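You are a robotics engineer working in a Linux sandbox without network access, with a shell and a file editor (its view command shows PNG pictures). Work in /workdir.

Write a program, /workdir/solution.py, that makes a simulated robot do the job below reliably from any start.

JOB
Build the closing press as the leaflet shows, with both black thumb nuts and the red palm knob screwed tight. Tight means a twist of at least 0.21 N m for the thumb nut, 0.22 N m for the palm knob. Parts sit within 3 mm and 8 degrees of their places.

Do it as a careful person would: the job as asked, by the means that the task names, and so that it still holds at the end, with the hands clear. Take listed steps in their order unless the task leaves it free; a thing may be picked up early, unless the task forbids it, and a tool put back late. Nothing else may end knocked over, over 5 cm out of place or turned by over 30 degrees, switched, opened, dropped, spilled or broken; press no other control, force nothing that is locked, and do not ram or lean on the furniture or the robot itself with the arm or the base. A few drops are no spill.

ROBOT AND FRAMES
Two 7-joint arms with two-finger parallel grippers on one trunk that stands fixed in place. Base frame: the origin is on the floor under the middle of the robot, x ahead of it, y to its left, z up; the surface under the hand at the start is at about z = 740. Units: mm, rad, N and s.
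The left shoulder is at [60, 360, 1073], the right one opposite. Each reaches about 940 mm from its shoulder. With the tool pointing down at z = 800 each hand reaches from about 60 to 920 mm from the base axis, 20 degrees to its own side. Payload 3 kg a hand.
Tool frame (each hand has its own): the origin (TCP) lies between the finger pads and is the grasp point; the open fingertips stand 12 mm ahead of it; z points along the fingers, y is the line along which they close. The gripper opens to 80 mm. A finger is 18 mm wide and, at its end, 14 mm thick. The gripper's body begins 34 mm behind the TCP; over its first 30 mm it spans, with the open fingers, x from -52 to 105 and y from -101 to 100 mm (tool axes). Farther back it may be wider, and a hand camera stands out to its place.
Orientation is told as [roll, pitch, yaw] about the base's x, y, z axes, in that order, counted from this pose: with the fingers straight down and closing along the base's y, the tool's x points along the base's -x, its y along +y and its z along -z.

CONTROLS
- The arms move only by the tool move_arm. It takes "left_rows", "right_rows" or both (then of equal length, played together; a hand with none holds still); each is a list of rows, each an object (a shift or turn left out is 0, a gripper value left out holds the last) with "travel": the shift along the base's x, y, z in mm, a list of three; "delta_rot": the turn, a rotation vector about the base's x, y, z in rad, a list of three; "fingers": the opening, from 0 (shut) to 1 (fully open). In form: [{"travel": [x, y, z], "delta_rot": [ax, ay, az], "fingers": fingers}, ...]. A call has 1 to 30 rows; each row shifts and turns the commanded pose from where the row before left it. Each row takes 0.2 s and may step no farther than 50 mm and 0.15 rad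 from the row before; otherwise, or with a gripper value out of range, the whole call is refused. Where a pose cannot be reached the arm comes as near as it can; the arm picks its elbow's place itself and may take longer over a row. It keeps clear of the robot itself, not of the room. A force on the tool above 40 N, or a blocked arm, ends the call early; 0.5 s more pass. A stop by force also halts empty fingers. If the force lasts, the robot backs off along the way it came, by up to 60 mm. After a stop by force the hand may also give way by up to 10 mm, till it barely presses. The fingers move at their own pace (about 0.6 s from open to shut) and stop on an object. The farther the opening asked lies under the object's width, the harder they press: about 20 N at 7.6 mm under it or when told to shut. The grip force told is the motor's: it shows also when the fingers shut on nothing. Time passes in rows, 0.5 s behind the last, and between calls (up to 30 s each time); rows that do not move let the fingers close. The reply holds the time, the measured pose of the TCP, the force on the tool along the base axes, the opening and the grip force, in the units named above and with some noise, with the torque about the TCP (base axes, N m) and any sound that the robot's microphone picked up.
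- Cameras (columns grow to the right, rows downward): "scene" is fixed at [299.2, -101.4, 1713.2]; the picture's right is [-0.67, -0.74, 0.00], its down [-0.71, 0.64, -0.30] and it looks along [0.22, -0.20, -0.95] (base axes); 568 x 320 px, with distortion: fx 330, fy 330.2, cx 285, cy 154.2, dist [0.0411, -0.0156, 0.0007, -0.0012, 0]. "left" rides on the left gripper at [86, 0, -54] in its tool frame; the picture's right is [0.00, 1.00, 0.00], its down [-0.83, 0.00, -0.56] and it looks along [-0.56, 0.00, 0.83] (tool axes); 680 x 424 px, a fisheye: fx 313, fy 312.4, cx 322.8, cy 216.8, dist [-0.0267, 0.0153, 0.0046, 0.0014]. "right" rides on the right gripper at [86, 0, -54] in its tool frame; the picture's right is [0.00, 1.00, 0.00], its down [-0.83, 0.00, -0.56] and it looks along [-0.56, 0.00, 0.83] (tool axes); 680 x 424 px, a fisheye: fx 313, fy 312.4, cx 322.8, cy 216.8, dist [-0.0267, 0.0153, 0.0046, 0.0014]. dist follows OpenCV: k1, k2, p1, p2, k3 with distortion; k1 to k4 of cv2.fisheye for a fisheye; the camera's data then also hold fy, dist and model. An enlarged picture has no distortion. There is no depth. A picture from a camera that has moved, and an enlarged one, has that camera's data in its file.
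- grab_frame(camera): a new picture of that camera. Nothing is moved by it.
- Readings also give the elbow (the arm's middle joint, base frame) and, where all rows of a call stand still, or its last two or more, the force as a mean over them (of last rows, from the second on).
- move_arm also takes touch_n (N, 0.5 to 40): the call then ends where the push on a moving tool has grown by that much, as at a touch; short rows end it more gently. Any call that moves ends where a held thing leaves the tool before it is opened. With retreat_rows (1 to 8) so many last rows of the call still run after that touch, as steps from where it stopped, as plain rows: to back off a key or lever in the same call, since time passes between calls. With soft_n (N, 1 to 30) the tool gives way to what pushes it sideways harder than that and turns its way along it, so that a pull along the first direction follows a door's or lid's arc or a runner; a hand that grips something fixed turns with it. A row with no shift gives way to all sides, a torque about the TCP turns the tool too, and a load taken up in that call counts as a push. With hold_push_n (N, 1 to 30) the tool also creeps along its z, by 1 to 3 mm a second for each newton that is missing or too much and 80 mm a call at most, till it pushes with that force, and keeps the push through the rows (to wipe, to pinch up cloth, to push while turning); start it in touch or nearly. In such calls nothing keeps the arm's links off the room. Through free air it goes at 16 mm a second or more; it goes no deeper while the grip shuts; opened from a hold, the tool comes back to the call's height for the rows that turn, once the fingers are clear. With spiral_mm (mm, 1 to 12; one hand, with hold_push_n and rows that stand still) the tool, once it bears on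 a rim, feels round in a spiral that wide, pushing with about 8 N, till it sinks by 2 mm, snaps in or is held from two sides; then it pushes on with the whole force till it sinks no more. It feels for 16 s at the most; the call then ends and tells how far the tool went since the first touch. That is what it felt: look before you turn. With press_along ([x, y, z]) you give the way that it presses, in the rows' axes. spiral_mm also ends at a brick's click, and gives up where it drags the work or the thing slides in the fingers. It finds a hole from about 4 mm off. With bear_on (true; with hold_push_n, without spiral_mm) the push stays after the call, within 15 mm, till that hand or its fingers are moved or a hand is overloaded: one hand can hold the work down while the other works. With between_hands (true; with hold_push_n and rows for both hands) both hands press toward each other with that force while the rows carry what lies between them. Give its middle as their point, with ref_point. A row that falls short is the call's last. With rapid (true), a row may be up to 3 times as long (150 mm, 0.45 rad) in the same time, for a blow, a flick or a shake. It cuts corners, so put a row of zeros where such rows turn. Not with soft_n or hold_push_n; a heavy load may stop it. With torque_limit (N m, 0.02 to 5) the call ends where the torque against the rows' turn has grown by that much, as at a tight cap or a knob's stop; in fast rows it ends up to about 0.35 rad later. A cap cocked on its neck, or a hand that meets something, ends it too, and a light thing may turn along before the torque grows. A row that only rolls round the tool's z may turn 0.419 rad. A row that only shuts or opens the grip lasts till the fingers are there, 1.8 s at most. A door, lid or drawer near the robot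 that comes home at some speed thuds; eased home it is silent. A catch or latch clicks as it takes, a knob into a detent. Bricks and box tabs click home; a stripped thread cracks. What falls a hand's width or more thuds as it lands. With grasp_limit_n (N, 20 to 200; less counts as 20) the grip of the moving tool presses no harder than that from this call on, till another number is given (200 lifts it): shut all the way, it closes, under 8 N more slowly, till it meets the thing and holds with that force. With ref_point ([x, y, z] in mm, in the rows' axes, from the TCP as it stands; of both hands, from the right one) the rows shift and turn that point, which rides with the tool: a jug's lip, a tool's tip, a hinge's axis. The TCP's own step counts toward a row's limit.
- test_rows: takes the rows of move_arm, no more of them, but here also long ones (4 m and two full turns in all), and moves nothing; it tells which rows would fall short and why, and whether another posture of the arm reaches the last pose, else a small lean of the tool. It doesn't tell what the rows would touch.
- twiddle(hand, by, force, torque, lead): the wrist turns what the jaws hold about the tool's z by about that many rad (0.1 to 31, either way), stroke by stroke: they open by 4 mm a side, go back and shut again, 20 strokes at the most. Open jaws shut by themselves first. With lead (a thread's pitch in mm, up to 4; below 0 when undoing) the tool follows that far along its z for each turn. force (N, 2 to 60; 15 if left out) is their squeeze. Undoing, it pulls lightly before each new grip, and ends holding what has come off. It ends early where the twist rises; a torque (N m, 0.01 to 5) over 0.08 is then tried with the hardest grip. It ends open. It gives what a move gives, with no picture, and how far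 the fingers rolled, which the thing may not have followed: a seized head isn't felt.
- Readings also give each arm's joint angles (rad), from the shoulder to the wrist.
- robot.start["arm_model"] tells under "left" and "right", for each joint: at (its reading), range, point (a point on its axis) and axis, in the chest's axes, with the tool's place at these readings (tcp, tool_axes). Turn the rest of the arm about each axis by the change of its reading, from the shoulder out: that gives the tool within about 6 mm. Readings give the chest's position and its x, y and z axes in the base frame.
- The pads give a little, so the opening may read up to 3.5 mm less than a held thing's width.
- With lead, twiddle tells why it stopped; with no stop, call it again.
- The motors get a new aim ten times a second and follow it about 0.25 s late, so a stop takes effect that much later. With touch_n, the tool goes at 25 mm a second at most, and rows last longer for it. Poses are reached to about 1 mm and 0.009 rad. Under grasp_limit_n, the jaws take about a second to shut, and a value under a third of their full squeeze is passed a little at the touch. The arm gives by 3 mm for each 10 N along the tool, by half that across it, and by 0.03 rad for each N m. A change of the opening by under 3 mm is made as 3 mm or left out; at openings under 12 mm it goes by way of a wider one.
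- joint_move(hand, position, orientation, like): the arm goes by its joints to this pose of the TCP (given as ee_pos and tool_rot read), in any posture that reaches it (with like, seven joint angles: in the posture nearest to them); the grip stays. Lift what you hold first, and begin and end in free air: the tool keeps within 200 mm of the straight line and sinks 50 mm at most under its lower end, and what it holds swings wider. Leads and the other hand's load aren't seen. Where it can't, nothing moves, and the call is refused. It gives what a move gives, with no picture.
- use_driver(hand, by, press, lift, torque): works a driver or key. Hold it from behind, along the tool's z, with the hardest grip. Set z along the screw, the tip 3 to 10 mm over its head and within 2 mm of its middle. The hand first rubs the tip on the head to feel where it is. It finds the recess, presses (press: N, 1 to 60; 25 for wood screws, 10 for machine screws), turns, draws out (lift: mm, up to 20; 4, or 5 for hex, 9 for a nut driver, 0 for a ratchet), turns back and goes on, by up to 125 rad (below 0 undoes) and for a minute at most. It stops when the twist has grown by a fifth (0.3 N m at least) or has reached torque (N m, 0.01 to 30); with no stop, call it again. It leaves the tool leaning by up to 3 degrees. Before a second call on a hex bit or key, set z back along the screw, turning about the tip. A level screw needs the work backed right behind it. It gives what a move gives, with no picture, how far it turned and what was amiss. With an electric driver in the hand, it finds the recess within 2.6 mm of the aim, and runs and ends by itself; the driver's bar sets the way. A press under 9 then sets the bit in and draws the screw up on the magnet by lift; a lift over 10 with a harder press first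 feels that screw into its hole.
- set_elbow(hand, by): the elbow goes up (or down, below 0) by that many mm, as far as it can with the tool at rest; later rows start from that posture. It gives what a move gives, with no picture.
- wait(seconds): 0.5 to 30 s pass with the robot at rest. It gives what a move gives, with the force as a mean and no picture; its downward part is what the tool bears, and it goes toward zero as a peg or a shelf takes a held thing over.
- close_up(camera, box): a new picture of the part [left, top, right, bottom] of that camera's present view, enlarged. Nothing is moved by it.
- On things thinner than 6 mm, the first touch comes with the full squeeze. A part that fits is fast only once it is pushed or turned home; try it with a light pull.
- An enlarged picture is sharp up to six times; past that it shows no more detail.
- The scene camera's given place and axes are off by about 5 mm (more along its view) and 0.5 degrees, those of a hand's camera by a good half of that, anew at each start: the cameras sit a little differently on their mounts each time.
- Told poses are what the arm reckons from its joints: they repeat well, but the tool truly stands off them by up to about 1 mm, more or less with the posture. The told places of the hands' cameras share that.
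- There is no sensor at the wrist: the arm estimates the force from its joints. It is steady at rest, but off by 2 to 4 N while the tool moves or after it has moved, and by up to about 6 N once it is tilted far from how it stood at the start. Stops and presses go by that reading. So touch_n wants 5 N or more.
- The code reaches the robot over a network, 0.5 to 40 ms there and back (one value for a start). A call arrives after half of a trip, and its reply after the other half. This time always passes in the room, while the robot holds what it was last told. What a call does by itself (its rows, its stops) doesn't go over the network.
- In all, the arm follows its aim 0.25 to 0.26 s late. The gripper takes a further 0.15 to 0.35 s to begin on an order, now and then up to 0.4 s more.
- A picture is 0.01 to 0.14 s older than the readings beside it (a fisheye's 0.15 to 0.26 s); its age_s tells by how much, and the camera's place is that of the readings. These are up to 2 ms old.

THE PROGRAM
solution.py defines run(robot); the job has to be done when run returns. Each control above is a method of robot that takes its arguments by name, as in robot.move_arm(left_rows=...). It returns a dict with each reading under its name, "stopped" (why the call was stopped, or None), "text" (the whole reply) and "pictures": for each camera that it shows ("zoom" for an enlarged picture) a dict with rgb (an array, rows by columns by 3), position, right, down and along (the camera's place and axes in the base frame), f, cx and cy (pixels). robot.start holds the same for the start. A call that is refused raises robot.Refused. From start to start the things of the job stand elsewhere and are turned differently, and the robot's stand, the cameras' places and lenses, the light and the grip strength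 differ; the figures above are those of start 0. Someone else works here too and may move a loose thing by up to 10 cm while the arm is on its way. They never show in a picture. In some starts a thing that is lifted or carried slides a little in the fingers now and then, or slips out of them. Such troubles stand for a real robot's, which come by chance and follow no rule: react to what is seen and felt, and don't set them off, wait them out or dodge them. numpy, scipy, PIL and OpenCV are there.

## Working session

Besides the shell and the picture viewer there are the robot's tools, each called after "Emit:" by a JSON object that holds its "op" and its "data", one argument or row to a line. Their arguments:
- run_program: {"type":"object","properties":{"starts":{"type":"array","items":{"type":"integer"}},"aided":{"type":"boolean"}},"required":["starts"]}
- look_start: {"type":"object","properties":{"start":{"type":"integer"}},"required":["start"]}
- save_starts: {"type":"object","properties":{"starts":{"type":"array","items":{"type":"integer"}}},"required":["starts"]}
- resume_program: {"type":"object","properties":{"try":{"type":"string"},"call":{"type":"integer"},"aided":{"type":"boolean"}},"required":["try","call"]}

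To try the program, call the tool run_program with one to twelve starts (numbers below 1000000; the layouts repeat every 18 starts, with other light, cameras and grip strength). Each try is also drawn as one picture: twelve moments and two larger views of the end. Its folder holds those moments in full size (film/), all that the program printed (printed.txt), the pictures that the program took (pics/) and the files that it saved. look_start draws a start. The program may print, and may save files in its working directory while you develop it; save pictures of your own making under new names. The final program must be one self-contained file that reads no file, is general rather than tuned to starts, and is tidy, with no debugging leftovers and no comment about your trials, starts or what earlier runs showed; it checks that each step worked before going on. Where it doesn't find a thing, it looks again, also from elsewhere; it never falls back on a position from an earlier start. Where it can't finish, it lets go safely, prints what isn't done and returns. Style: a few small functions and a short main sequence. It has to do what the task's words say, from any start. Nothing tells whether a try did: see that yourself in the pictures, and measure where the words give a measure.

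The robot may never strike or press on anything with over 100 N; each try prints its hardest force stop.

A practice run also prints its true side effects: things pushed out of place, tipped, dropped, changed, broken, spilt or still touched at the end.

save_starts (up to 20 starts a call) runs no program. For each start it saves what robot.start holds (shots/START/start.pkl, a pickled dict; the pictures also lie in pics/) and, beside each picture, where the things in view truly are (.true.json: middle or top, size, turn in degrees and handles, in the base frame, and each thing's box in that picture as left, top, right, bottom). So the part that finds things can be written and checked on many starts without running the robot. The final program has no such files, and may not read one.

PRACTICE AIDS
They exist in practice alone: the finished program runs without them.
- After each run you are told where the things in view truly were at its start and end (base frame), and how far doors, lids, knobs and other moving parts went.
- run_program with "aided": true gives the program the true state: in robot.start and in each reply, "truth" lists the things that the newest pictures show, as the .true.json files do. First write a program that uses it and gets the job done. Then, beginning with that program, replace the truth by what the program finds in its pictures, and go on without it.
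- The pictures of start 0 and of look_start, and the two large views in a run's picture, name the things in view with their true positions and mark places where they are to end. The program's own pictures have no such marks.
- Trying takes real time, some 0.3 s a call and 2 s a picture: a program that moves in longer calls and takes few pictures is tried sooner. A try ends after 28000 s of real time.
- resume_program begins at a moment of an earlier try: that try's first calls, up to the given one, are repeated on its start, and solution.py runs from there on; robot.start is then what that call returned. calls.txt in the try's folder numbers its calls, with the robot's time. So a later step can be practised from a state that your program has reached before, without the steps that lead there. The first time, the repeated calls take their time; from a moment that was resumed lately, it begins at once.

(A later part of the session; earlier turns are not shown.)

```bash
cd /workdir && sed -n 330,680p press.py
```

```text
    def plan(self, corner, shape, cell, z):
        """The picture laid on a level grid, and how much each cell of it counts."""
        x, y = (corner[i] + cell * (8 * np.arange(-1, shape[i] // 8 + 2) + 3.5) for i in (0, 1))
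        grid = np.stack(np.broadcast_arrays(x[:, None], y, z), -1)
        steep = (self.position[2] - z) / np.linalg.norm(grid - self.position, axis=2)
        maps = cv2.resize(np.dstack([self.project(grid), steep]).astype(np.float32), None, fx=8, fy=8)
        u, v, steep = cv2.split(maps[8:8 + shape[0], 8:8 + shape[1]])
        image = cv2.remap(self.image, u, v, cv2.INTER_LINEAR)
        return image[..., :3], steep * cv2.erode(np.float32(image[..., 3] > 0.99), None)


def pixels(picture, rays):
    """Where rays in the camera's axes fall in a fisheye or an enlarged picture."""
    centre = np.array([picture["cx"], picture["cy"]])
    if "dist" not in picture:
        return centre + picture["f"] * rays[..., :2] / np.maximum(rays[..., 2:], 1)
    off = np.linalg.norm(rays[..., :2], axis=-1, keepdims=True) + 1e-9
    angle = np.arctan2(off, rays[..., 2:])
    bent = angle * np.polyval([*picture["dist"][3::-1], 1], angle ** 2)
    return centre + [picture["f"], picture["fy"]] * bent * rays[..., :2] / off


def focus(views, corner, shape, cell, z):
    """Mean edge vectors and colours of a level plane: only edges at that height agree between the views."""
    edge = colour = total = 0
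    for view in views:
        image, weight = view.plan(corner, shape, cell, z)
        slope = np.dstack([cv2.Sobel(image, -1, 0, 1, scale=0.125), cv2.Sobel(image, -1, 1, 0, scale=0.125)])
        strength = np.einsum("ijk,ijk->ij", slope, slope)
        edge = edge + slope * (weight / np.sqrt(strength + 0.0012 * cell))[..., None]
        colour, total = colour + image * weight[..., None], total + weight
    return edge / (total[..., None] + 0.04 * len(views)), colour / (total[..., None] + 1e-6)


def detect(views, kind, corner, extent, floor=TABLE):
    """The likely poses of a kind of part on a level, as (score, kind, pose), the best first."""
    cell = 2 if kind.size[0] > 100 else 1
    shape = [int(side / cell) for side in extent]
    edge, colour = focus(views, corner, shape, cell, floor + kind.top)
    field = ((edge[..., :3] + 1j * edge[..., 3:]) ** 2).sum(2)
    half = int(np.hypot(*kind.size) / 2 / cell) + 2
    best, yaws = np.full(shape, -1.0), np.zeros(shape)
    for yaw in [0] if kind.round else np.arange(0, kind.period, 1.8 / half):
        rim = placed(kind.edges, [0, 0, 0, yaw])
        pattern = np.zeros((2 * half + 1, 2 * half + 1), np.complex64)
        np.add.at(pattern, tuple(np.round(rim[:, :2].T / cell + half).astype(int)), (rim[:, 3:] @ [1, 1j]) ** 2 / len(rim))
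        score = sum(cv2.filter2D(part(field).copy(), -1, part(pattern).copy(), borderType=cv2.BORDER_CONSTANT)
                    for part in (np.real, np.imag))
        yaws[score > best], best = yaw, np.maximum(best, score)
    wood = np.median(colour[colour[..., 0] > 0][::7], axis=0)
    found = []
    while len(found) < 100 and best.max() > 0.12:
        at = np.unravel_index(best.argmax(), best.shape)
        pose = np.r_[corner + cell * np.array(at), floor, yaws[at]]
        rim = placed(kind.rims[0], pose)
        inside = np.round((rim[:, :2] - 1.8 * cell * rim[:, 3:] - corner) / cell).astype(int).clip(0, np.array(shape) - 1)
        seen = np.median(colour[tuple(inside.T)], axis=0) - wood
        miss = (seen - kind.colour) / (np.array([0.4, 0.2, 0.2]) + 0.2 * np.abs(kind.colour))
        found.append((best[at] * np.exp(-0.25 * miss @ miss) * (0.8 if kind.lean else 1), kind, pose))
        cv2.circle(best, (int(at[1]), int(at[0])), 12 // cell, -1, -1)
    return sorted(found, key=lambda item: -item[0])


def lying_spring(view, guess):
    """The pose of a spring that lies on its side, from its patch of colour since its coils hide its outline; or None."""
    corner, colour = guess[:2] - 50, np.array(SPRING.colour[1:])
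    hue = view.plan(corner, (200, 200), 0.5, guess[2] + 14)[0][..., 1:]
    patch = np.uint8((hue - np.median(hue, axis=(0, 1))) @ colour > 0.5 * colour @ colour)
    patch = cv2.morphologyEx(patch, cv2.MORPH_CLOSE, np.ones((7, 7)))
    for outline in cv2.findContours(patch, cv2.RETR_EXTERNAL, cv2.CHAIN_APPROX_NONE)[0]:
        centre, sides, angle = cv2.minAreaRect(np.float32(corner + 0.5 * outline[:, 0, ::-1]))
        if np.linalg.norm(centre - guess[:2]) < 20 and 30 < max(sides) < 42 and 18 < min(sides) < 27:
            return np.r_[centre, guess[2], np.radians(angle + 90 * (sides[1] > sides[0]))]
    return None


def relief(views, corner, extent):
    """The top edges of whatever stands on the table: each line of sight keeps its best focused point."""
    shape, levels = [int(side / 2) for side in extent], TABLE + np.arange(0, 140, 4)
    points, strength = [], []
    for z in levels:
        sharp = cv2.blur(np.linalg.norm(focus(views, corner, shape, 2, z)[0], axis=2), (2, 2))
        cells = np.argwhere(sharp > 0.4)
        points.append(np.c_[corner + 2 * cells - 1, np.full(len(cells), z)])
        strength.append(sharp[sharp > 0.4])
    points, strength = np.vstack(points), np.concatenate(strength)
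    wins = seen = 0
    for view in views:
        at = tuple(np.round(view.project(points)).astype(int)[:, ::-1].clip(0, np.array(view.image.shape[:2]) - 1).T)
        best = np.zeros(view.image.shape[:2], np.float32)
        np.maximum.at(best, at, strength)
        visible = (view.image[..., 3][at] > 0) & (at[0] > 0)
        wins, seen = wins + visible * (strength > 0.85 * cv2.dilate(best, None)[at]), seen + visible
    points = points[(wins >= np.maximum(0.65 * seen, 4)) & (strength > 0.45) & (points[:, 2] > TABLE + 12)]
    return points[cKDTree(points).query_ball_point(points, 12, return_length=True) > 30]


def candidates(views, kinds, points, corner, extent, floor=TABLE):
    """Finds of all postures of the given kinds; those amid other things count for less."""
    found, points = [], points[points[:, 2] > floor + 10]
    for posture in (posture for kind in dict.fromkeys(kinds) for posture in postures(kind)):
        for score, kind, pose in detect(views, posture, corner, extent, floor):
            around = (covers(kind, pose, points, 18) & ~covers(kind, pose, points, 7)).sum() if score > 0.1 else 0
            found.append((score / (1 + (around / 4 / (sum(kind.size) + 50)) ** 4), kind, pose))
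    return [item for item in found if item[0] > 0.1]


def nearest_edges(view, rim, reach):
    """For each point of an outline: the picture's edge beside it, the way across in mm a pixel, and its weight."""
    at = view.project(rim[:, :3])
    along = view.project(rim[:, :3] + 0.1 * np.c_[-rim[:, 4], rim[:, 3], 0 * rim[:, 3]]) - at
    along /= np.linalg.norm(along, axis=1, keepdims=True)
    across = np.c_[along[:, 1], -along[:, 0]]
    scale = view.picture["f"] / np.linalg.norm(rim[:, :3] - view.position, axis=1).mean()
    blur = max(1.0, 0.1 * reach * scale)
    offsets = np.arange(-int(reach * scale + 3 * blur), int(reach * scale + 3 * blur) + 1)
    lines = at[:, None] + offsets[:, None] * across[:, None]
    profile = np.mean([cv2.remap(view.image, np.float32(lines + side * scale * along[:, None]), None, cv2.INTER_LINEAR)
                       for side in (-0.4, -0.2, 0, 0.2, 0.4)], axis=0)
    step = 2.5 * blur * np.linalg.norm(ndimage.gaussian_filter1d(profile[..., :3], blur, axis=1, order=1), axis=2)
    peaks = (step[:, 1:-1] >= step[:, :-2]) & (step[:, 1:-1] > step[:, 2:])
    merit = peaks * (step / (step + 0.12) * np.exp(-0.5 * (offsets / (reach * scale)) ** 2))[:, 1:-1]
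    pick = merit.argmax(1) + 1
    before, peak, after = (step[np.arange(len(rim)), pick + k] for k in (-1, 0, 1))
    offset = offsets[pick] + np.clip(0.5 * (before - after) / np.minimum(before - 2 * peak + after, -1e-9), -1, 1)
    weight = peak ** 2 / (peak ** 2 + 0.08 ** 2)
    return at + offset[:, None] * across, across / scale, np.where(profile[..., 3].min(1) > 0.99, weight, 0)


def fit(views, edges, guess, reach, lift=0.2, mount=None):
    """Fits an outline, and if asked the camera's mount, to the pictures' edges.

    Gives the pose (followed by the mount) and the share of the visible outline that lies on an edge,
    counted in the direction in which it is least."""
    start = values = np.r_[guess, [] if mount is None else mount]
    spread = np.array([30, 30, lift, 1, 3, 3, 3, 0.005, 0.005, 0.005])[:len(start)]
    pull = 0.15 * np.sqrt(len(edges))

    def misses(values):
        points = placed(edges, values)[:, :3]
        for view in views if mount is not None else ():
            view.remount(values[4:])
        return np.concatenate([((view.project(points) - at) * across).sum(1) for view, (at, across, _) in zip(views, found)])

    for reach in np.geomspace(reach, 0.8, 5):
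        found = [nearest_edges(view, placed(edges, values), reach) for view in views]
        weight = np.concatenate([item[2] for item in found])
        values = least_squares(lambda v: np.r_[weight * misses(v), pull * (v - start) / spread], values, x_scale=spread,
                               loss=lambda e: robust(e, len(start)), f_scale=0.2 * reach, max_nfev=15).x
    normals = np.tile(edges[:, 3:], (len(views), 1))
    good, visible = ((normals.T * share) @ normals for share in (weight * (np.abs(misses(values)) < 0.4), 0.9 * (weight > 0) + 0.1))
    return values, eigvalsh(good, visible)[0]


def measure(views, kind, guess, reach, lift=0.2, need=all):
    """A part's pose near a guess, or None if its outline does not show there in all, or any, of the pictures."""
    pose = fit(views, kind.edges, guess, reach, lift)[0]
    return pose if need(fit([view], kind.edges, pose, 1.2)[1] > 0.18 for view in views) else None


def robust(squares, exempt):
    """Cauchy loss with its derivatives, but plain squares for the last few terms."""
    loss = np.array([np.log1p(squares), 1 / (1 + squares), -1 / (1 + squares) ** 2])
    loss[:, -exempt:] = [squares[-exempt:], np.ones(exempt), np.zeros(exempt)]
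    return loss


# ---------------------------------------------------------------- choosing a grasp

def covers(kind, pose, points, margin):
    """Which points lie over a part or within a margin of it."""
    local = (points[:, :2] - pose[:2]) @ np.array([heading(pose[3])[:2], heading(pose[3] + np.pi / 2)[:2]]).T
    return (np.abs(local) < np.array(kind.size) / 2 + margin).all(1)


def columns(points, pose):
    """Points that fill the space under the given tops, around a part."""
    points = points[np.linalg.norm(points[:, :2] - pose[:2], axis=1) < 280]
    points = (points[:, None] - np.outer(np.arange(0, 160, 12), [0, 0, 1])).reshape(-1, 3)
    return points[points[:, 2] > pose[2]]


def holding(pose, grip, yaw, tilt):
    """The hand's pose on a part."""
    return np.r_[pose[:3] + grip.along * heading(yaw) + [0, 0, grip.tips + 12 * np.cos(tilt) + 5 * abs(np.sin(tilt))], yaw, tilt]


def square_to(kind, pose, grip, yaw):
    """The hand's yaw nearest to the given one that suits a grip on a part."""
    return yaw if kind.round else nearest(pose[3] + grip.turn, yaw, kind.period)


def approaches(kind, grip, tilt, pose, known, clutter):
    """The best hand poses on a part for one grip and tilt, as (cost, pose), cheapest first."""
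    known, clutter = (points[points[:, 2] > pose[2] + (grip.tips - 1 if tilt < 0.7 else 0)] for points in (known, clutter))
    wish = 12 if pose[2] < TABLE + 5 else 7
    found = []
    for yaw in np.arange(-2.6, 4.4, 0.15) if kind.round else (-2.3, 0.8, 3.9):
        hand = holding(pose, grip, square_to(kind, pose, grip, yaw), tilt)
        effort = max(strain(hand), strain(raised(hand)) - 0.5)
        room = gaps(hand, grip.opening, known).min(initial=99) if effort < 1.3 else 0
        if room > 0.35 * wish:
            crowd = np.maximum(8 - gaps(hand, grip.opening, clutter), 0).sum() / (35 if kind.lean else 100)
            found.append((max(wish - room, 0) ** 2 / 16 + crowd + 3 * effort ** 2 + 0.1 * abs(hand[3] - 0.8), hand))
    return sorted(found, key=lambda item: item[0])[:3]


def ways(kind, result):
    """The grips and tilts, at the start and at the end, with which a part is moved or else stood up."""
    if result is kind:
        return [((grip, tilt),) * 2 for grip, tilt in product(kind.grips, (0, 0.15, -0.15, 0.3, -0.3, 0.45, 0.6))]
    grip = kind.grips[0]
    return [((grip, SLANT), (Grip(grip.width, kind.size[0] / 2 - grip.along - 10.5, 5), SLANT + kind.lean))]


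# ---------------------------------------------------------------- the job

class Job:
    def __init__(self, robot):
        self.robot, self.arm = robot, Arm(robot)
        self.lens, self.mount = robot.start["pictures"]["right"], np.zeros(6)
        self.base, self.bench, self.clutter, self.bumps = None, None, np.zeros((0, 3)), []
        self.loose, self.missing, self.done = [], [], []
        self.load, self.taken_at, self.surveys, self.attempt = [], None, 0, 0

    def go(self, *poses, **options):
        if not self.arm.move(*poses, **options):
            raise Failed(f"the arm was stopped: {self.arm.stopped}")

    def built(self):
        return [(kind, slot(self.base, kind, along)) for kind, _, along in self.done]

    def parts(self):
        return [(BASE, self.base)] + self.built() + self.loose

    # ------------------------------------------------------------ looking

    def look(self, part=None):
        """A picture of the hand's camera: the whole of it, or enlarged around a part."""
        arm = self.arm
        corners = np.array(list(product((0, 0.5, 1), repeat=3)))
        boxes = [low - 1.5 + corners * (high - low + 3) for low, high in hand_boxes(arm.opening)[:6]]
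        hidden = [box @ arm.tool.T + arm.pose[:3] for box in boxes + self.load]
        if part is None:
            return View(self.robot.grab_frame(camera="right")["pictures"]["right"], self.mount, hidden)
        points = placed(part[0].edges, part[1])[:, :3]
        hidden += [body(*other, points[0, 2]) for other in self.built() if body(*other)[0, 2] > points[0, 2] + 1]
        rays = (points - arm.pose[:3]) @ arm.tool - [86, 0, -54]
        at = pixels(self.lens, rays @ np.array([[0, 1, 0], [-0.827, 0, -0.562], [-0.562, 0, 0.827]]).T)
        half = min(np.ptp(at, axis=0).max() / 2 + 30, 205)
        centre = np.clip((at.min(0) + at.max(0)) / 2, half, np.array(self.lens["rgb"].shape[1::-1]) - half)
        picture = self.robot.close_up(camera="right", box=[*(centre - half).tolist(), *(centre + half).tolist()])
        return View(picture["pictures"]["zoom"], self.mount, hidden)

    def views_from(self, poses, part=None):
        views = []
        for pose in poses:
            self.go(pose)
            views.append(self.look(part))
        return views

    def views_beside(self, hand, part):
        """Two views from either side of a hand pose, at travel height and with the fingers out of the way."""
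        middle = raised(hand) + np.r_[100 * max(np.sin(hand[4]), 0) * heading(hand[3]), 0, 0]
        side = np.r_[55 * heading(hand[3] + np.pi / 2), 0, 0]
        return self.views_from(sorted((middle + side, middle - side), key=lambda p: apart(p, self.arm.aim)), part)

    def find_base(self):
        """Finds the base from high up, then looks at it from all sides to learn how the camera sits."""
        for x in (400, 520, 330):
            views = self.views_from([np.array([x + dx, y, 1080, 0, 0.2]) for dx, y in ((0, -520), (70, -350), (0, -180))])
            for score, _, pose in detect(views, BASE, np.array([200, -700]), (720, 720))[:1]:
                if score > 0.2 and self.calibrate(pose):
                    return
        raise Failed("the base was not found")

    def calibrate(self, pose):
        stands = [(0, 0, -110), (0, 0, 110), (-1.5, 50, 0), (0, 30, 0), (1.5, 50, 0), (3.0, 50, 0)]
        views = self.views_from([np.r_[pose[:2] - (back * heading(yaw) + side * heading(yaw + np.pi / 2))[:2], 910, yaw, 0]
                                 for yaw, back, side in stands], (BASE, pose))
        values, quality = fit(views, BASE.edges, pose, 8, mount=self.mount)
        if quality > 0.3:
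            self.base, self.mount = values[:4], values[4:]
        return quality > 0.3

    def sweep(self):
        """Pictures of the table around the press, from another direction each time."""
        self.arm.unwind()
        yaw = (1.45, 1.15, 1.8)[self.surveys % 3]
        self.surveys += 1
        poses = []
        for i, y in enumerate(self.base[1] + np.linspace(-330, 420, 16)):
            near, far = (SHOULDER[0] + np.sqrt(max(r ** 2 - (y - SHOULDER[1]) ** 2, 200 ** 2)) for r in (320, 730))
            near, far = max(near, self.base[0] - 200), min(far, self.base[0] + 130)
            poses.append(np.array([near + (far - near) * (0.5 + 0.5 * np.sin(1.8 * i)), y, 985, yaw, 0.3]))
        return self.views_from(poses)

    def survey(self):
        """Notes where the press stands, the loose parts that are still needed, and whatever else is on the table."""
        views = self.sweep()
        for score, _, pose in detect(views, BASE, self.base[:2] - 230, (460, 460))[:1]:
            pose = fit(views, BASE.edges, np.r_[pose[:3], nearest(pose[3], self.base[3], np.pi)], 4)[0]
            if score > 0.2 and np.abs((pose - self.base) * [1, 1, 0, 100]).max() > 2.5:
                self.base = pose
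        area = self.base[:2] - [300, 390], (600, 820)
        points = relief(views, *area)
        self.loose, self.missing = [], [kind for kind, _, _ in STEPS[len(self.done):]]
        self.accept(views, candidates(views, self.missing, points, *area))
        for flat, pose in self.parts():
            if flat.flat and (small := [kind for kind in self.missing if not kind.flat]):
                self.accept(views, candidates(views, small, points, pose[:2] - 150, (300, 300), pose[2] + flat.top))
        self.note_clutter(points)

    def accept(self, views, found):
        """Takes the best finds for the missing parts, the flat ones first since others may have fallen on them."""
        found = sorted(found, key=lambda item: -self.credit(*item))[:60]
        for score, kind, pose in sorted(found, key=lambda item: not item[1].flat):
            if kind.upright in self.missing and self.rests(pose):
                sure = score > 0.38 and not kind.lean and not (kind in UPTURNED and self.surveys > 1)
                if part := (kind, fit(views, kind.edges, pose, 2.5)[0]) if sure else self.identify(kind, pose):
                    self.loose.append(part)
                    self.missing.remove(kind.upright)

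    def rests(self, pose):
        """Whether a loose part can be at a pose: on the free table or on top of a flat part, but not in its place."""
        kind, _, along = STEPS[len(self.done)]
        below = [(at[2] + other.top, other.flat) for other, at in self.parts() if covers(other, at, pose[None], 4)[0]]
        floor, flat = max(below, default=(TABLE, True))
        return flat and abs(pose[2] - floor) < 3 and not covers(kind, slot(self.base, kind, along), pose[None], 0)[0]

    def credit(self, score, kind, pose):
        """A find's score, but less for a weak one that lies where something other than a part was seen before."""
        return score if score > 0.25 else score / (1 + min(covers(kind, pose, self.clutter, 0).sum() / 4, 3))

    def note_clutter(self, points):
        """Keeps the tops of all that is not a part, and the stretch of the table that the parts show to be there."""
        self.bench = self.bench or Delaunay(np.vstack([tops(*part)[:, :2] for part in self.parts()]))
        for other in self.parts():
            points = points[~covers(*other, points, 8)]
        points = points[np.argsort(-points[:, 2])]
        self.clutter = points[np.unique(points[:, :2] // 5, axis=0, return_index=True)[1]]

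    def identify(self, kind, guess):
        """Looks straight down on a doubtful find; gives the part as it stands or lies there, or None."""
        stands = [np.r_[guess[:2] + 66 * heading(yaw)[:2], guess[2] + 265, yaw, 0.3] for yaw in bearing(guess) + [1.45, 0, 2.5]]
        views, half = self.views_from([min(stands, key=strain)], (kind, guess)), kind.size[0] / 2 + 30
        if kind.upright is SPRING and (pose := lying_spring(views[0], guess)) is not None:
            return postures(SPRING)[1], pose
        area = guess[:2] - half, (2 * half, 2 * half), guess[2]
        found = [item for posture in postures(kind.upright) for item in detect(views, posture, *area)]
        for score, kind, pose in sorted(found, key=lambda item: -item[0]):
```

```bash
cd /workdir && sed -n 680,1010p press.py
```

```text
        for score, kind, pose in sorted(found, key=lambda item: -item[0]):
            grey = max(np.abs(kind.colour[1:])) < 0.5
            if score > (0.32 if grey else 0.2) and np.linalg.norm(pose[:2] - guess[:2]) < 18:
                pose, quality = fit(views, kind.edges, pose, 2)
                either_way = kind.round and kind.upright in UPTURNED
                if quality < (0.45 if either_way else 0.2):
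                    continue
                if either_way:
                    kind = self.way_up(kind.upright, pose)
                if kind.lean and kind.upright is NEST:
                    turns = np.arange(0, 6, np.pi / 2 if kind.size[1] > 20 else np.pi)
                    pose = max((pose + [0, 0, 0, turn] for turn in turns), key=lambda at: self.hollow(kind, at))
                return kind, pose
        return None

    def way_up(self, kind, pose):
        """The posture of a standing nut or knob: upside down, its boss shows."""
        other = UPTURNED[kind]
        views = self.views_from([np.r_[pose[:2], pose[2] + 195, bearing(pose) + 0.8, 0]], (other, pose))
        return other if fit(views, other.studs[0], pose, 2)[1] > 0.35 else kind

    def hollow(self, kind, pose):
        """How much darker the middle of a fallen nest's -x side is than its border, as at the open end."""
        stand = np.r_[pose[:2] - 175 * heading(pose[3])[:2], 1010, nearest(pose[3], bearing(pose) + 0.785, 2 * np.pi), 0]
        if strain(stand) > 1:
            return 0.06
        across = (kind.size[1] / 2 - 1.5) * np.array([-1, -0.3, 0.3, 1])
        face = np.array([[-kind.size[0] / 2, y, kind.top / 2 + 2, 0, 0] for y in across])
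        light = self.views_from([stand], (kind, pose))[0].sample(placed(face, pose)[:, :3])[:, 0]
        return light[[0, 3]].min() - light[1:3].mean()

    def over_place(self, kind, guide, along, grip, hand):
        """Measures the part that gives a place, and with it the press; corrects the hand's pose for letting go there."""
        guess = slot(self.base, guide, 0)
        pose = measure(self.views_beside(hand, (guide, guess)), guide, guess, 4, need=any)
        if pose is None:
            raise Failed(f"the {guide.name} is no longer where it was")
        self.base = slot(pose, BASE, 0)
        goal = slot(pose, kind, along) + [0, 0, kind.let_go - kind.seat, 0]
        return holding(goal, grip, square_to(kind, goal, grip, hand[3]), hand[4])

    def seated(self, kind, along, hand):
        """Whether the pictures show a part at its place in the press; each attempt looks from another side."""
        goal, hand = slot(self.base, kind, along), hand + [0, 0, 0, 0.3 * (self.attempt % 3), 0]
        self.arm.rise()
        pose = measure(self.views_beside(hand, (kind, goal)), kind, goal, 2.5, lift=5)
        return pose is not None and np.abs((pose - goal) * [1, 1, 1.2, 0 if kind.round else 25]).max() < 3

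    # ------------------------------------------------------------ planning

    def space(self, pose, but):
        """A pose with the parts and the clutter that stand around it."""
        others = np.vstack([tops(*part) for part in self.parts() if part is not but] + self.bumps)
        return pose, columns(others, pose), columns(self.clutter, pose)

    def plan(self, parts, result, goal):
        """Chooses one of the parts, a grip, and hand poses to take it and to set it down that keep clear of all else.

        After a failed attempt some chance is added, so that the same choice is not made again and again."""
        choices, chance = [], np.random.default_rng(self.attempt)
        for part in parts:
            kind, here, there = part[0], self.space(part[1], part), self.space(goal, part)
            for (grip, tilt), last in ways(kind, result):
                starts = approaches(kind, grip, tilt, *here)
                for start, end in product(starts, approaches(result, *last, *there) if starts else ()):
                    cost = start[0] + end[0] + 4 * abs(tilt) + 1.5 * (grip is not kind.grips[0])
                    choices.append((cost + chance.uniform(0, max(self.attempt - 1, 0)), cost, part, grip, start[1], end[1]))
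        for _, cost, part, grip, start, end in sorted(choices, key=lambda choice: choice[0])[:8]:
            if cost < 15 and self.arm.reaches(raised(start, start[2] + 60), start, raised(end), end):
                return part, grip, start, end
        return None

    def on_bench(self, places, margin):
        """Which places lie amid where the parts stood, and so on the table, with a share of the way out to spare."""
        return self.bench.find_simplex(places[:, :2] + margin * (places[:, :2] - self.base[:2])) >= 0

    def free_spots(self, part, result):
        """Poses on the table with room for a part and for the hand around it, the best first.

        A part that is still to be turned is put, if possible, where the slanted hand can take it."""
        grid = np.array(list(product(np.arange(200, 900, 15), np.arange(-800, 100, 15))), float)
        grid = grid[self.on_bench(grid, 0.04) & ~np.any([covers(*other, grid, 0) for other in self.parts()], axis=0)]
        turns = [0] if result.round else np.arange(0, result.period - 0.1, np.pi / (4 if result.lean else 2))
        spots = np.array([[*at, TABLE, self.base[3] + turn] for at in grid for turn in turns])
        points = np.vstack([tops(*other) for other in self.parts() if other is not part] + [self.clutter])
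        room = cKDTree(points[:, :2]).query([tops(result, spot)[::3, :2] for spot in spots])[0].min(1)
        headroom = cKDTree(points[points[:, 2] > TABLE + 50, :2]).query(spots[:, :2])[0]
        awkward = np.maximum(abs(np.linalg.norm(spots[:, :2] - SHOULDER[:2], axis=1) - 520), 180)
        merit = np.minimum(room, 50) + 0.3 * np.minimum(headroom, 110) + 25 * self.on_bench(spots, 0.18) - 0.5 * awkward
        best, chosen = np.argsort(-merit), []
        for spot in spots[best[room[best] > 18]]:
            if len(chosen) < 25 * len(turns) + 15 and all(np.linalg.norm((spot - at) * [1, 1, 0, 50]) > 35 for at in chosen):
                chosen.append(spot)
        if not result.lean:
            return chosen
        after = [approaches(result, result.grips[0], SLANT, *self.space(spot, part)) for spot in chosen]
        handy = [spot for spot, found in zip(chosen, after) if found and found[0][0] < 4]
        return handy if result is part[0] else handy + chosen

    # ------------------------------------------------------------ handling

    def take(self, part, grip, hand):
        """Measures a loose part from close by and lifts it; gives the grip as it came out."""
        (kind, pose), arm = part, self.arm
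        hover = max(tops(kind, pose)[:, 2].max(), hand[2]) + 30
        self.go(raised(hand), opening=grip.opening)
        if not kind.lean:
            pose = measure([self.look(part)] + self.views_from([raised(hand, hover)], part), kind, pose, 3)
        if pose is None:
            raise Failed(f"the {kind.name} is no longer where it was")
        hand = holding(pose, grip, square_to(kind, pose, grip, hand[3]), hand[4])
        self.go(raised(hand, arm.aim[2]))
        arm.move(hand, step=4, touch_n=10)
        if apart(arm.pose, hand) > 3.5:
            tips = np.array(list(product((-12, 0, 12), np.array([-1, 1]) * (grip.opening / 2 + 7), [10])))
            self.bumps.append(tips @ arm.tool.T + arm.pose[:3])
            raise Failed(f"the fingers did not get round the {kind.name}")
        arm.fingers(0)
        self.loose = [other for other in self.loose if other is not part]
        self.load, self.taken_at = [(body(kind, pose) - arm.pose[:3]) @ arm.tool], hand
        error = arm.pose[:3] - hand[:3]
        self.check_grip(kind, grip)
        arm.rise()
        self.check_grip(kind, grip)
        return replace(grip, along=grip.along + error @ heading(hand[3]), tips=grip.tips + error[2])

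    def holds(self, grip):
        return -4.5 < self.arm.opening - grip.width < 2.5

    def check_grip(self, kind, grip):
        if not self.holds(grip):
            raise Failed(f"the {kind.name} is not in the fingers")

    def release(self, opening):
        self.arm.fingers(opening)
        self.load = []

    def set_down(self, hand):
        """Stands what the hand holds on the table."""
        arm = self.arm
        arm.rise()
        self.go(raised(hand), raised(hand, hand[2] + SLIDE + 7), step=25)
        for touch in (7, 9):
            arm.move(raised(hand, hand[2] - 8), step=2, touch_n=touch)
            if arm.pose[2] < hand[2] + SLIDE:
                break
        self.release(arm.opening + 11)
        arm.move(raised(arm.aim, arm.aim[2] + 30), step=8)
        arm.rise()

    def put_back(self):
        """Frees the hand after a trouble."""
        if self.load and self.arm.opening > 4:
            self.set_down(self.taken_at)
        elif self.arm.gripping:
            self.release(self.arm.opening + 9)
        self.load = []

    def shift(self, part, result, away=None):
        """Puts a loose part on a free spot, in the given posture and away from a place; False if there is no way to."""
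        for spot in self.free_spots(part, result):
            if (away is None or np.linalg.norm((spot - away)[:2]) > 130) and (plan := self.plan([part], result, spot)):
                self.take(*plan[:3])
                self.set_down(plan[3])
                self.arm.unwind()
                self.loose.append(self.identify(result, spot) or (result, spot))
                return True
        return False

    def prepare(self, kind):
        """Stands up a fallen part, or moves one that cannot be taken as it is, or else its neighbour, to a free spot."""
        wanted = [part for part in self.loose if part[0].upright is kind]
        if not wanted:
            raise Failed(f"no {kind.name} was found")
        around = [part for part in self.loose if covers(*wanted[0], tops(*part), 45).any() and part[0].upright is not kind]
        if not (any(self.shift(part, part[0].turned) for part in wanted if part[0].lean)
                or any(self.shift(part, part[0]) for part in wanted)
                or any(self.shift(part, part[0], wanted[0][1]) for part in around)):
            self.bumps = []
            raise Failed(f"the {kind.name} cannot be reached")

    def lower(self, kind, hand):
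        """Lowers the held part to a hand pose. Where it stops short it is on a rim, or is in and has slid in the fingers."""
        arm, entry = self.arm, hand[2] + kind.entry - kind.let_go
        self.go(raised(hand), raised(hand, entry + SLIDE + 4))
        for _ in range(4):
            arm.move(raised(hand, hand[2] - 1.5), step=2.5, touch_n=7)
            touch = arm.pose[2]
            if touch < hand[2] + 1.2:
                return
            inside = arm.feel_in() or touch < entry - 3.5
            if inside and touch - 1.5 < arm.pose[2] < hand[2] + SLIDE:
                return
            if arm.pose[2] > touch - 1.5:
                break
            hand = np.r_[arm.pose[:2], hand[2:]]
        raise Failed(f"the {kind.name} did not go in")

    def bring(self, kind, guide, along):
        """Takes a part to its place and lets it go there; gives the grip and the hand's pose."""
        above = np.array([0, 0, kind.let_go - kind.seat, 0])
        for _ in range(7):
            if plan := self.plan([part for part in self.loose if part[0] is kind], kind, slot(self.base, kind, along) + above):
                break
            self.prepare(kind)
        else:
            raise Failed(f"the {kind.name} cannot be brought to its place")
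        grip = self.take(*plan[:3])
        hand = self.over_place(kind, guide, along, grip, plan[3])
        self.check_grip(kind, grip)
        self.lower(kind, hand)
        self.check_grip(kind, grip)
        self.release(grip.opening)
        return grip, hand

    def jog(self, grip, hand):
        """Takes hold again of a part that is not home and feels it in."""
        self.go(raised(hand), raised(hand, hand[2] + 40), opening=grip.opening)
        self.go(hand, step=4, touch_n=10)
        self.arm.fingers(0)
        if self.holds(grip):
            self.arm.feel_in()
        self.release(grip.opening)

    def run_down(self, kind, lead):
        """Turns a nut or the knob down its stud till it is snug."""
        arm = self.arm
        for _ in range(5):
            arm.take(self.robot.twiddle(hand="right", by=31, force=20, torque=SNUG, lead=lead))
            if arm.stopped:
                break
        if "torque asked for" not in arm.stopped and "too hard" not in arm.stopped:
            raise Failed(f"the {kind.name} did not get snug")

    def nip(self, kind, hand, torque):
        """Turns a snug nut or knob on with the hardest grip; True if the twist rose to the given torque."""
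        arm, grip = self.arm, kind.grips[0]
        self.go(hand)
        arm.fingers(0)
        self.check_grip(kind, grip)
        arm.take(self.robot.move_arm(right_rows=[{"delta_rot": [0, 0, -0.035]}] * 20, torque_limit=torque))
        tight = "torque grew" in arm.stopped
        self.release(grip.opening)
        return tight

    def screw(self, kind, along, travel):
        """Screws a nut or the knob tight that has about the given way to go down its stud."""
        arm, goal = self.arm, slot(self.base, kind, along)
        hand = holding(goal + [0, 0, 2, 0], kind.grips[0], bearing(goal) + 1.8, 0)
        if not travel:
            self.go(raised(hand), opening=kind.grips[0].opening)
        for torque in NIPS:
            self.go(raised(hand, hand[2] + travel), step=10)
            self.run_down(kind, PITCH if travel else 0.1)
            hand, travel = np.r_[arm.pose[:2], hand[2:]], 0
            if self.nip(kind, hand, torque):
                print(f"The {kind.name} is tightened to {torque} N m.")
                arm.rise()
                return
        raise Failed(f"the {kind.name} did not get tight")

    def build_in(self, kind, guide, along):
        """One step of the leaflet. After a trouble the table is looked over afresh, and the step is taken up again."""
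        left, threaded, self.bumps = None, kind in (NUT, KNOB), []
        for self.attempt in range(TRIES):
            try:
                if self.attempt or not self.surveys:
                    self.put_back()
                    self.survey()
                if fresh := not (left and kind in self.missing):
                    left = None
                    left = self.bring(kind, guide, along)
                else:
                    left = left[0], self.over_place(kind, guide, along, *left)
                if threaded:
                    self.screw(kind, along, fresh * (kind.let_go - kind.seat))
                    self.over_place(kind, guide, along, *left)
                elif not fresh and not self.seated(kind, along, left[1]):
                    self.jog(*left)
                if not self.seated(kind, along, left[1]):
                    raise Failed(f"the {kind.name} is not at its place")
                return self.done.append((kind, guide, along))
            except (Failed, self.robot.Refused) as trouble:
                print(f"Looking again: {trouble}.")
        raise Failed(f"the {kind.name} could not be built in")


def park_left(robot):
    way = np.array([450, 300, 1120]) - robot.start["left_ee_pos"]
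    robot.move_arm(left_rows=[{"travel": (way / 14).tolist()}] * 14)


def run(robot):
    job = Job(robot)
    try:
        park_left(robot)
        job.find_base()
        for step in STEPS:
            job.build_in(*step)
        job.arm.unwind()
        print("The press is built.")
    except (Failed, robot.Refused) as trouble:
        print(f"Stopped: {trouble}. Not done: {', '.join(step[0].name for step in STEPS[len(job.done):])}.")
        with suppress(Failed, robot.Refused):
            job.put_back()
            job.arm.rise()
```

```bash
cd /workdir && cat sl.py; grep -v "^#" runs/022_start170/log.txt | head -5; python sl.py runs/022_start170 715 765 | cut -c1-260
```

```text
import sys,re
d,a,b=sys.argv[1],int(sys.argv[2]),int(sys.argv[3])
on=False
for l in open(d+'/log.txt'):
    m=re.search(r'#(\d+)',l)
    if m: on=a<=int(m[1])<=b
    if on and not l.startswith('  fit'):
        l=re.sub(r'\{"right joints.*','',l.rstrip()); l=re.sub(r' T\[.*?\]','',l); l=re.sub(r'\s+',' ',l)
        print(l[:230])
   #1 t3 move_0 -> [ 465.1 -466.3 1054.6] rot[0. 0. 0.] F[0. 0. 0.] T[-0.07 -0.02  0.02] op80.0 gf0 el[  23. -351. 1397.]  {"left joints allow a turn about the tool's z of": [4.712, -2.967]}
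 >find_base t3 #1 ()
   #2 t5 move_5 -> [ 400.2 -520.  1080.1] rot[0.  0.2 0. ] F[ 3.  2. -0.] T[-0.27  0.35  0.03] op80.0 gf0 el[   7. -348. 1395.]  {"right joints allow a turn about the tool's z of": [3.491, -4.189]}
   #4 t7 move_7 -> [ 470.1 -350.  1079.4] rot[0.  0.2 0. ] F[-0. -1.  1.] T[ 0.02  0.06 -0.08] op80.0 gf0 el[  45. -344. 1399.]  {"right joints allow a turn about the tool's z of": [2.967, -3.665]}
   #6 t9 move_7 -> [ 399.4 -179.7 1080.4] rot[0.  0.2 0. ] F[ 0. -1.  1.] T[-0.02  0.05 -0.03] op80.0 gf0 el[  -2. -332. 1392.]  {"right joints allow a turn about the tool's z of": [2.618, -4.189]}
 #715 t1423 move_5 -> [ 593.7 -227.2 934.8] rot[0. 0. 0.85] F[-1. -0. 1.] op28.4 gf23 el[ 199. -337. 1367.] 
 meas f119 ram plate v224-225 [ 643.24 -343.45 824.01 1.68] d [-0.37 -0.48 0.01 -0.13] q [0.71 0.56]
 <over_place [ 634.8 -263.66 857.31 0.85 0. ] cpu 0.3
 >lower t1423 #716 (thumb nut [ 634.8 -263.66 857.31 0.85 0. ])
 #717 t1425 move_6 -> [ 634.6 -263.8 883.6] rot[0. 0. 0.85] F[-0. 2. 0.] op28.4 gf22 el[ 250. -344. 1338.] 
 #718 t1428 move_14{'touch_n': 7} -> [ 634.7 -262.5 857.4] rot[0. 0. 0.85] F[1. 1. 2.] op28.0 gf23 el[ 264. -343. 1328.] stopped in row 13 (right hand): the force on the tool changed by as much as was asked; the commanded pose now
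 #719 t1429 move_1{'grasp_limit_n': 60} -> [ 634.7 -262.6 857.4] rot[0. 0. 0.85] F[0. 0. 3.] op38.0 gf0 el[ 264. -343. 1328.] 
 >screw t1429 #719 (thumb nut 80 7)
 #720 t1432 move_11 -> [ 635.4 -264.4 859.8] rot[0. 0. 1.96] F[0. 1. 1.] op38.0 gf0 el[ 267. -368. 1326.] 
 #721 t1498 twidd0{'by': 31, 'force': 20, 'torque': 0.3, 'lead': 1.25} -> [ 634.6 -262.6 856.5] rot[-0. 0.01 -2.24] F[0. 2. 0.] op44.8 gf0 el[ 245. -240. 1314.] {'fingers rolled': 19.897, 'strokes': 7}
 #722 t1560 twidd0{'by': 31, 'force': 20, 'torque': 0.3, 'lead': 1.25} -> [ 634.1 -263.6 853.5] rot[ 0. 0.01 -2.25] F[1. 1. 0.] op44.4 gf0 el[ 245. -239. 1313.] {'fingers rolled': 15.708, 'strokes': 6}
 #723 t1586 twidd0{'by': 31, 'force': 20, 'torque': 0.3, 'lead': 1.25} -> [ 634.2 -263.3 853. ] rot[ 0.01 -0.01 -0.98] F[1. 1. 2.] op42.4 gf0 el[ 255. -283. 1324.] the twist at the wrist rose to the torque asked for {'fingers roll
 #724 t1591 move_25 -> [ 634.1 -262.6 853.1] rot[ 0. -0. 1.97] F[-0. 1. -1.] op42.4 gf0 el[ 267. -352. 1325.] 
 #725 t1593 move_1{'grasp_limit_n': 60} -> [ 634.1 -262.6 853.1] rot[ 0. -0. 1.97] F[-0. 1. -0.] op28.8 gf22 el[ 267. -352. 1325.] 
 #726 t1598 move_20{'torque_limit': 0.45} -> [ 634.5 -262.9 853.2] rot[0. 0. 1.28] F[ 2. 2. -0.] op27.2 gf23 el[ 265. -337. 1326.] 
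 #727 t1599 move_1{'grasp_limit_n': 60} -> [ 634.4 -262.9 853.2] rot[0. 0. 1.27] F[-0. 2. -0.] op38.2 gf0 el[ 265. -337. 1326.] 
 #728 t1601 move_8 -> [ 633.9 -263.9 853.2] rot[0. 0. 1.95] F[ 0. 0. -0.] op38.2 gf0 el[ 266. -349. 1326.] 
 #729 t1613 twidd0{'by': 31, 'force': 20, 'torque': 0.3, 'lead': 0.1} -> [ 634.3 -263.9 853.4] rot[-0. 0. 1.91] F[0. 0. 0.] op43.6 gf0 el[ 266. -349. 1326.] the twist at the wrist rose to the torque asked for {'fingers rolled': 0.
 #730 t1614 move_3 -> [ 634.2 -263.7 853.4] rot[ 0. -0. 1.96] F[ 0. 0. -0.] op43.6 gf0 el[ 267. -350. 1326.] 
 #731 t1615 move_1{'grasp_limit_n': 60} -> [ 634.2 -263.7 853.5] rot[ 0. -0. 1.96] F[ 2. 0. -0.] op28.2 gf23 el[ 267. -350. 1326.] 
 #732 t1622 move_20{'torque_limit': 0.45} -> [ 633.9 -263.9 853.4] rot[0. 0. 1.28] F[-1. 1. 0.] op27.4 gf23 el[ 264. -336. 1327.] 
 #733 t1623 move_1{'grasp_limit_n': 60} -> [ 633.9 -264.1 853.4] rot[0. 0. 1.26] F[-1. 1. 0.] op38.4 gf0 el[ 264. -335. 1327.] 
 #734 t1625 move_8 -> [ 635. -263.5 852.2] rot[0. 0. 1.95] F[ 0. -1. 0.] op38.4 gf0 el[ 268. -351. 1325.] 
 #735 t1655 twidd0{'by': 31, 'force': 20, 'torque': 0.3, 'lead': 0.1} -> [ 633.4 -262.3 855.5] rot[ 0. 0.01 -0.39] F[-1. 1. 0.] op43.6 gf0 el[ 257. -300. 1326.] the twist at the wrist rose to the torque asked for {'fingers rolled'
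 #736 t1660 move_21 -> [ 633.7 -261.8 853.8] rot[0. 0.01 1.96] F[-0. -0. 1.] op43.6 gf0 el[ 267. -351. 1326.] 
 #737 t1661 move_1{'grasp_limit_n': 60} -> [ 632.8 -262.1 853.7] rot[0. 0.01 1.97] F[-2. -1. 1.] op27.6 gf23 el[ 266. -352. 1326.] 
 #738 t1666 move_20{'torque_limit': 0.38} -> [ 632.7 -262.5 853.7] rot[0.01 0. 1.26] F[-4. -2. -0.] op27.6 gf23 el[ 264. -338. 1327.] 
 #739 t1668 move_1{'grasp_limit_n': 60} -> [ 633.6 -261.7 853.8] rot[0. 0. 1.26] F[0. 0. 1.] op38.4 gf0 el[ 265. -337. 1327.] 
 #740 t1670 move_8 -> [ 634.1 -262.6 853.1] rot[-0. 0. 1.97] F[0. 0. 1.] op38.4 gf0 el[ 267. -354. 1325.] 
 #741 t1733 twidd0{'by': 31, 'force': 20, 'torque': 0.3, 'lead': 0.1} -> [ 630.8 -262.5 856. ] rot[-0. -0. -2.67] F[-0. 2. 0.] op43.0 gf0 el[ 200. -74. 1145.] {'fingers rolled': 7.365, 'strokes': 9}
 #742 t1760 twidd0{'by': 31, 'force': 20, 'torque': 0.3, 'lead': 0.1} -> [ 630.5 -262.6 855.9] rot[-0.01 -0. -2.68] F[1. 1. 0.] op27.8 gf18 el[ 200. -73. 1141.] the arm has no room for the strokes {'fingers rolled': 0.035, 'stroke
 FAILED screw the thumb nut did not get snug
Looking again: the thumb nut did not get snug.
 >put_back t1760 #742 ()
 #743 t1761 move_1{'grasp_limit_n': 60} -> [ 630.5 -262.7 855.9] rot[-0.01 0. -2.68] F[0. 1. 0.] op36.8 gf0 el[ 200. -73. 1141.] 
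 >survey t1761 #743 ()
 #744 t1762 move_6 -> [ 630.5 -262.7 855.9] rot[-0.01 0. -2.68] F[0. 1. 0.] op36.8 gf0 el[ 200. -73. 1141.] {'right hand out of reach, approached as far as the arm can': 'row 1 (row 1: joint 7 at its end (1 is at the shoulder); sh
 #745 t1763 move_6 -> [ 630.5 -262.7 855.8] rot[-0.01 0. -2.68] F[0. 1. 0.] op36.8 gf0 el[ 200. -73. 1141.] {'right hand out of reach, approached as far as the arm can': 'row 1 (row 1: joint 7 at its end (1 is at the shoulder); sh
 #746 t1764 move_30 -> [ 630.5 -262.7 855.8] rot[-0.01 0. -2.68] F[0. 1. 0.] op36.8 gf0 el[ 200. -73. 1141.] {'right hand out of reach, approached as far as the arm can': 'row 1 (row 1: joint 7 at its end (1 is at the shoulder); s
 #747 t1764 move_30 -> [ 630.5 -262.7 855.8] rot[-0.01 0. -2.68] F[0. 1. 0.] op36.8 gf0 el[ 200. -73. 1141.] {'right hand out of reach, approached as far as the arm can': 'row 1 (row 1: joint 7 at its end (1 is at the shoulder); s
 #748 t1766 joint0{'position': [465.1, -466.2, 1054.7], 'orientation': [0, 0, 0], 'like': [-0.255, -0.372, -0.002, 2.508, 0.0, 1.005, -0.257]} -> [ 616.6 -287. 849.9] rot[-0.04 -0.07 -2.6 ] F[-3. 0. 2.] op36.4 gf0 el[ 213. -87. 11
 #749 t1767 move_20 -> [ 612.8 -321.5 861.4] rot[-0.01 -0.03 -2.79] F[-2. 1. 0.] op33.8 gf0 el[ 211. -74. 1030.] {'right hand out of reach, approached as far as the arm can': 'row 2 (row 2: joint 2, 7 at its end (1 is at the shoul
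 #750 t1767 move_18 -> [ 612. -322.8 862.1] rot[-0.01 -0.03 -2.8 ] F[-0. -0. -0.] op33.8 gf0 el[ 211. -71. 1063.] {'right hand out of reach, approached as far as the arm can': 'row 1 (row 1: joint 7 at its end (1 is at the shoulde
 #752 t1768 move_18 -> [ 612.2 -322.8 862.1] rot[-0.01 -0.03 -2.8 ] F[-0. -1. -1.] op33.8 gf0 el[ 211. -71. 1063.] {'right hand out of reach, approached as far as the arm can': 'row 1 (row 1: joint 7 at its end (1 is at the should
 #753 t1769 move_18 -> [ 612.2 -322.8 862.1] rot[-0.01 -0.03 -2.8 ] F[-0. -1. -1.] op33.8 gf0 el[ 211. -71. 1063.] {'right hand out of reach, approached as far as the arm can': 'row 1 (row 1: joint 7 at its end (1 is at the should
 #755 t1770 move_18 -> [ 612.2 -322.8 862.1] rot[-0.01 -0.03 -2.8 ] F[-0. -1. -1.] op33.8 gf0 el[ 211. -71. 1063.] {'right hand out of reach, approached as far as the arm can': 'row 1 (row 1: joint 7 at its end (1 is at the should
 #756 t1770 move_18 -> [ 612.2 -322.8 862.1] rot[-0.01 -0.03 -2.8 ] F[-0. -1. -1.] op33.8 gf0 el[ 211. -71. 1063.] {'right hand out of reach, approached as far as the arm can': 'row 1 (row 1: joint 7 at its end (1 is at the should
 #758 t1771 move_18 -> [ 612.2 -322.8 862.1] rot[-0.01 -0.03 -2.8 ] F[-0. -1. -1.] op33.8 gf0 el[ 211. -71. 1063.] {'right hand out of reach, approached as far as the arm can': 'row 1 (row 1: joint 7 at its end (1 is at the should
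 #759 t1772 move_18 -> [ 612.2 -322.8 862.1] rot[-0.01 -0.03 -2.8 ] F[-0. -1. -1.] op33.8 gf0 el[ 211. -71. 1063.] {'right hand out of reach, approached as far as the arm can': 'row 1 (row 1: joint 7 at its end (1 is at the should
 #761 t1773 move_18 -> [ 612.2 -322.8 862.1] rot[-0.01 -0.03 -2.8 ] F[-0. -1. -1.] op33.8 gf0 el[ 211. -71. 1063.] {'right hand out of reach, approached as far as the arm can': 'row 1 (row 1: joint 7 at its end (1 is at the should
 #762 t1774 move_18 -> [ 612.2 -322.8 862.1] rot[-0.01 -0.03 -2.8 ] F[-0. -1. -1.] op33.8 gf0 el[ 211. -71. 1063.] {'right hand out of reach, approached as far as the arm can': 'row 1 (row 1: joint 7 at its end (1 is at the should
 #764 t1774 move_18 -> [ 612.2 -322.8 862.1] rot[-0.01 -0.03 -2.8 ] F[-0. -1. -1.] op33.8 gf0 el[ 211. -71. 1063.] {'right hand out of reach, approached as far as the arm can': 'row 1 (row 1: joint 7 at its end (1 is at the should
 #765 t1775 move_18 -> [ 612.2 -322.8 862.1] rot[-0.01 -0.03 -2.8 ] F[-0. -1. -1.] op33.8 gf0 el[ 211. -71. 1063.] {'right hand out of reach, approached as far as the arm can': 'row 1 (row 1: joint 7 at its end (1 is at the should
```

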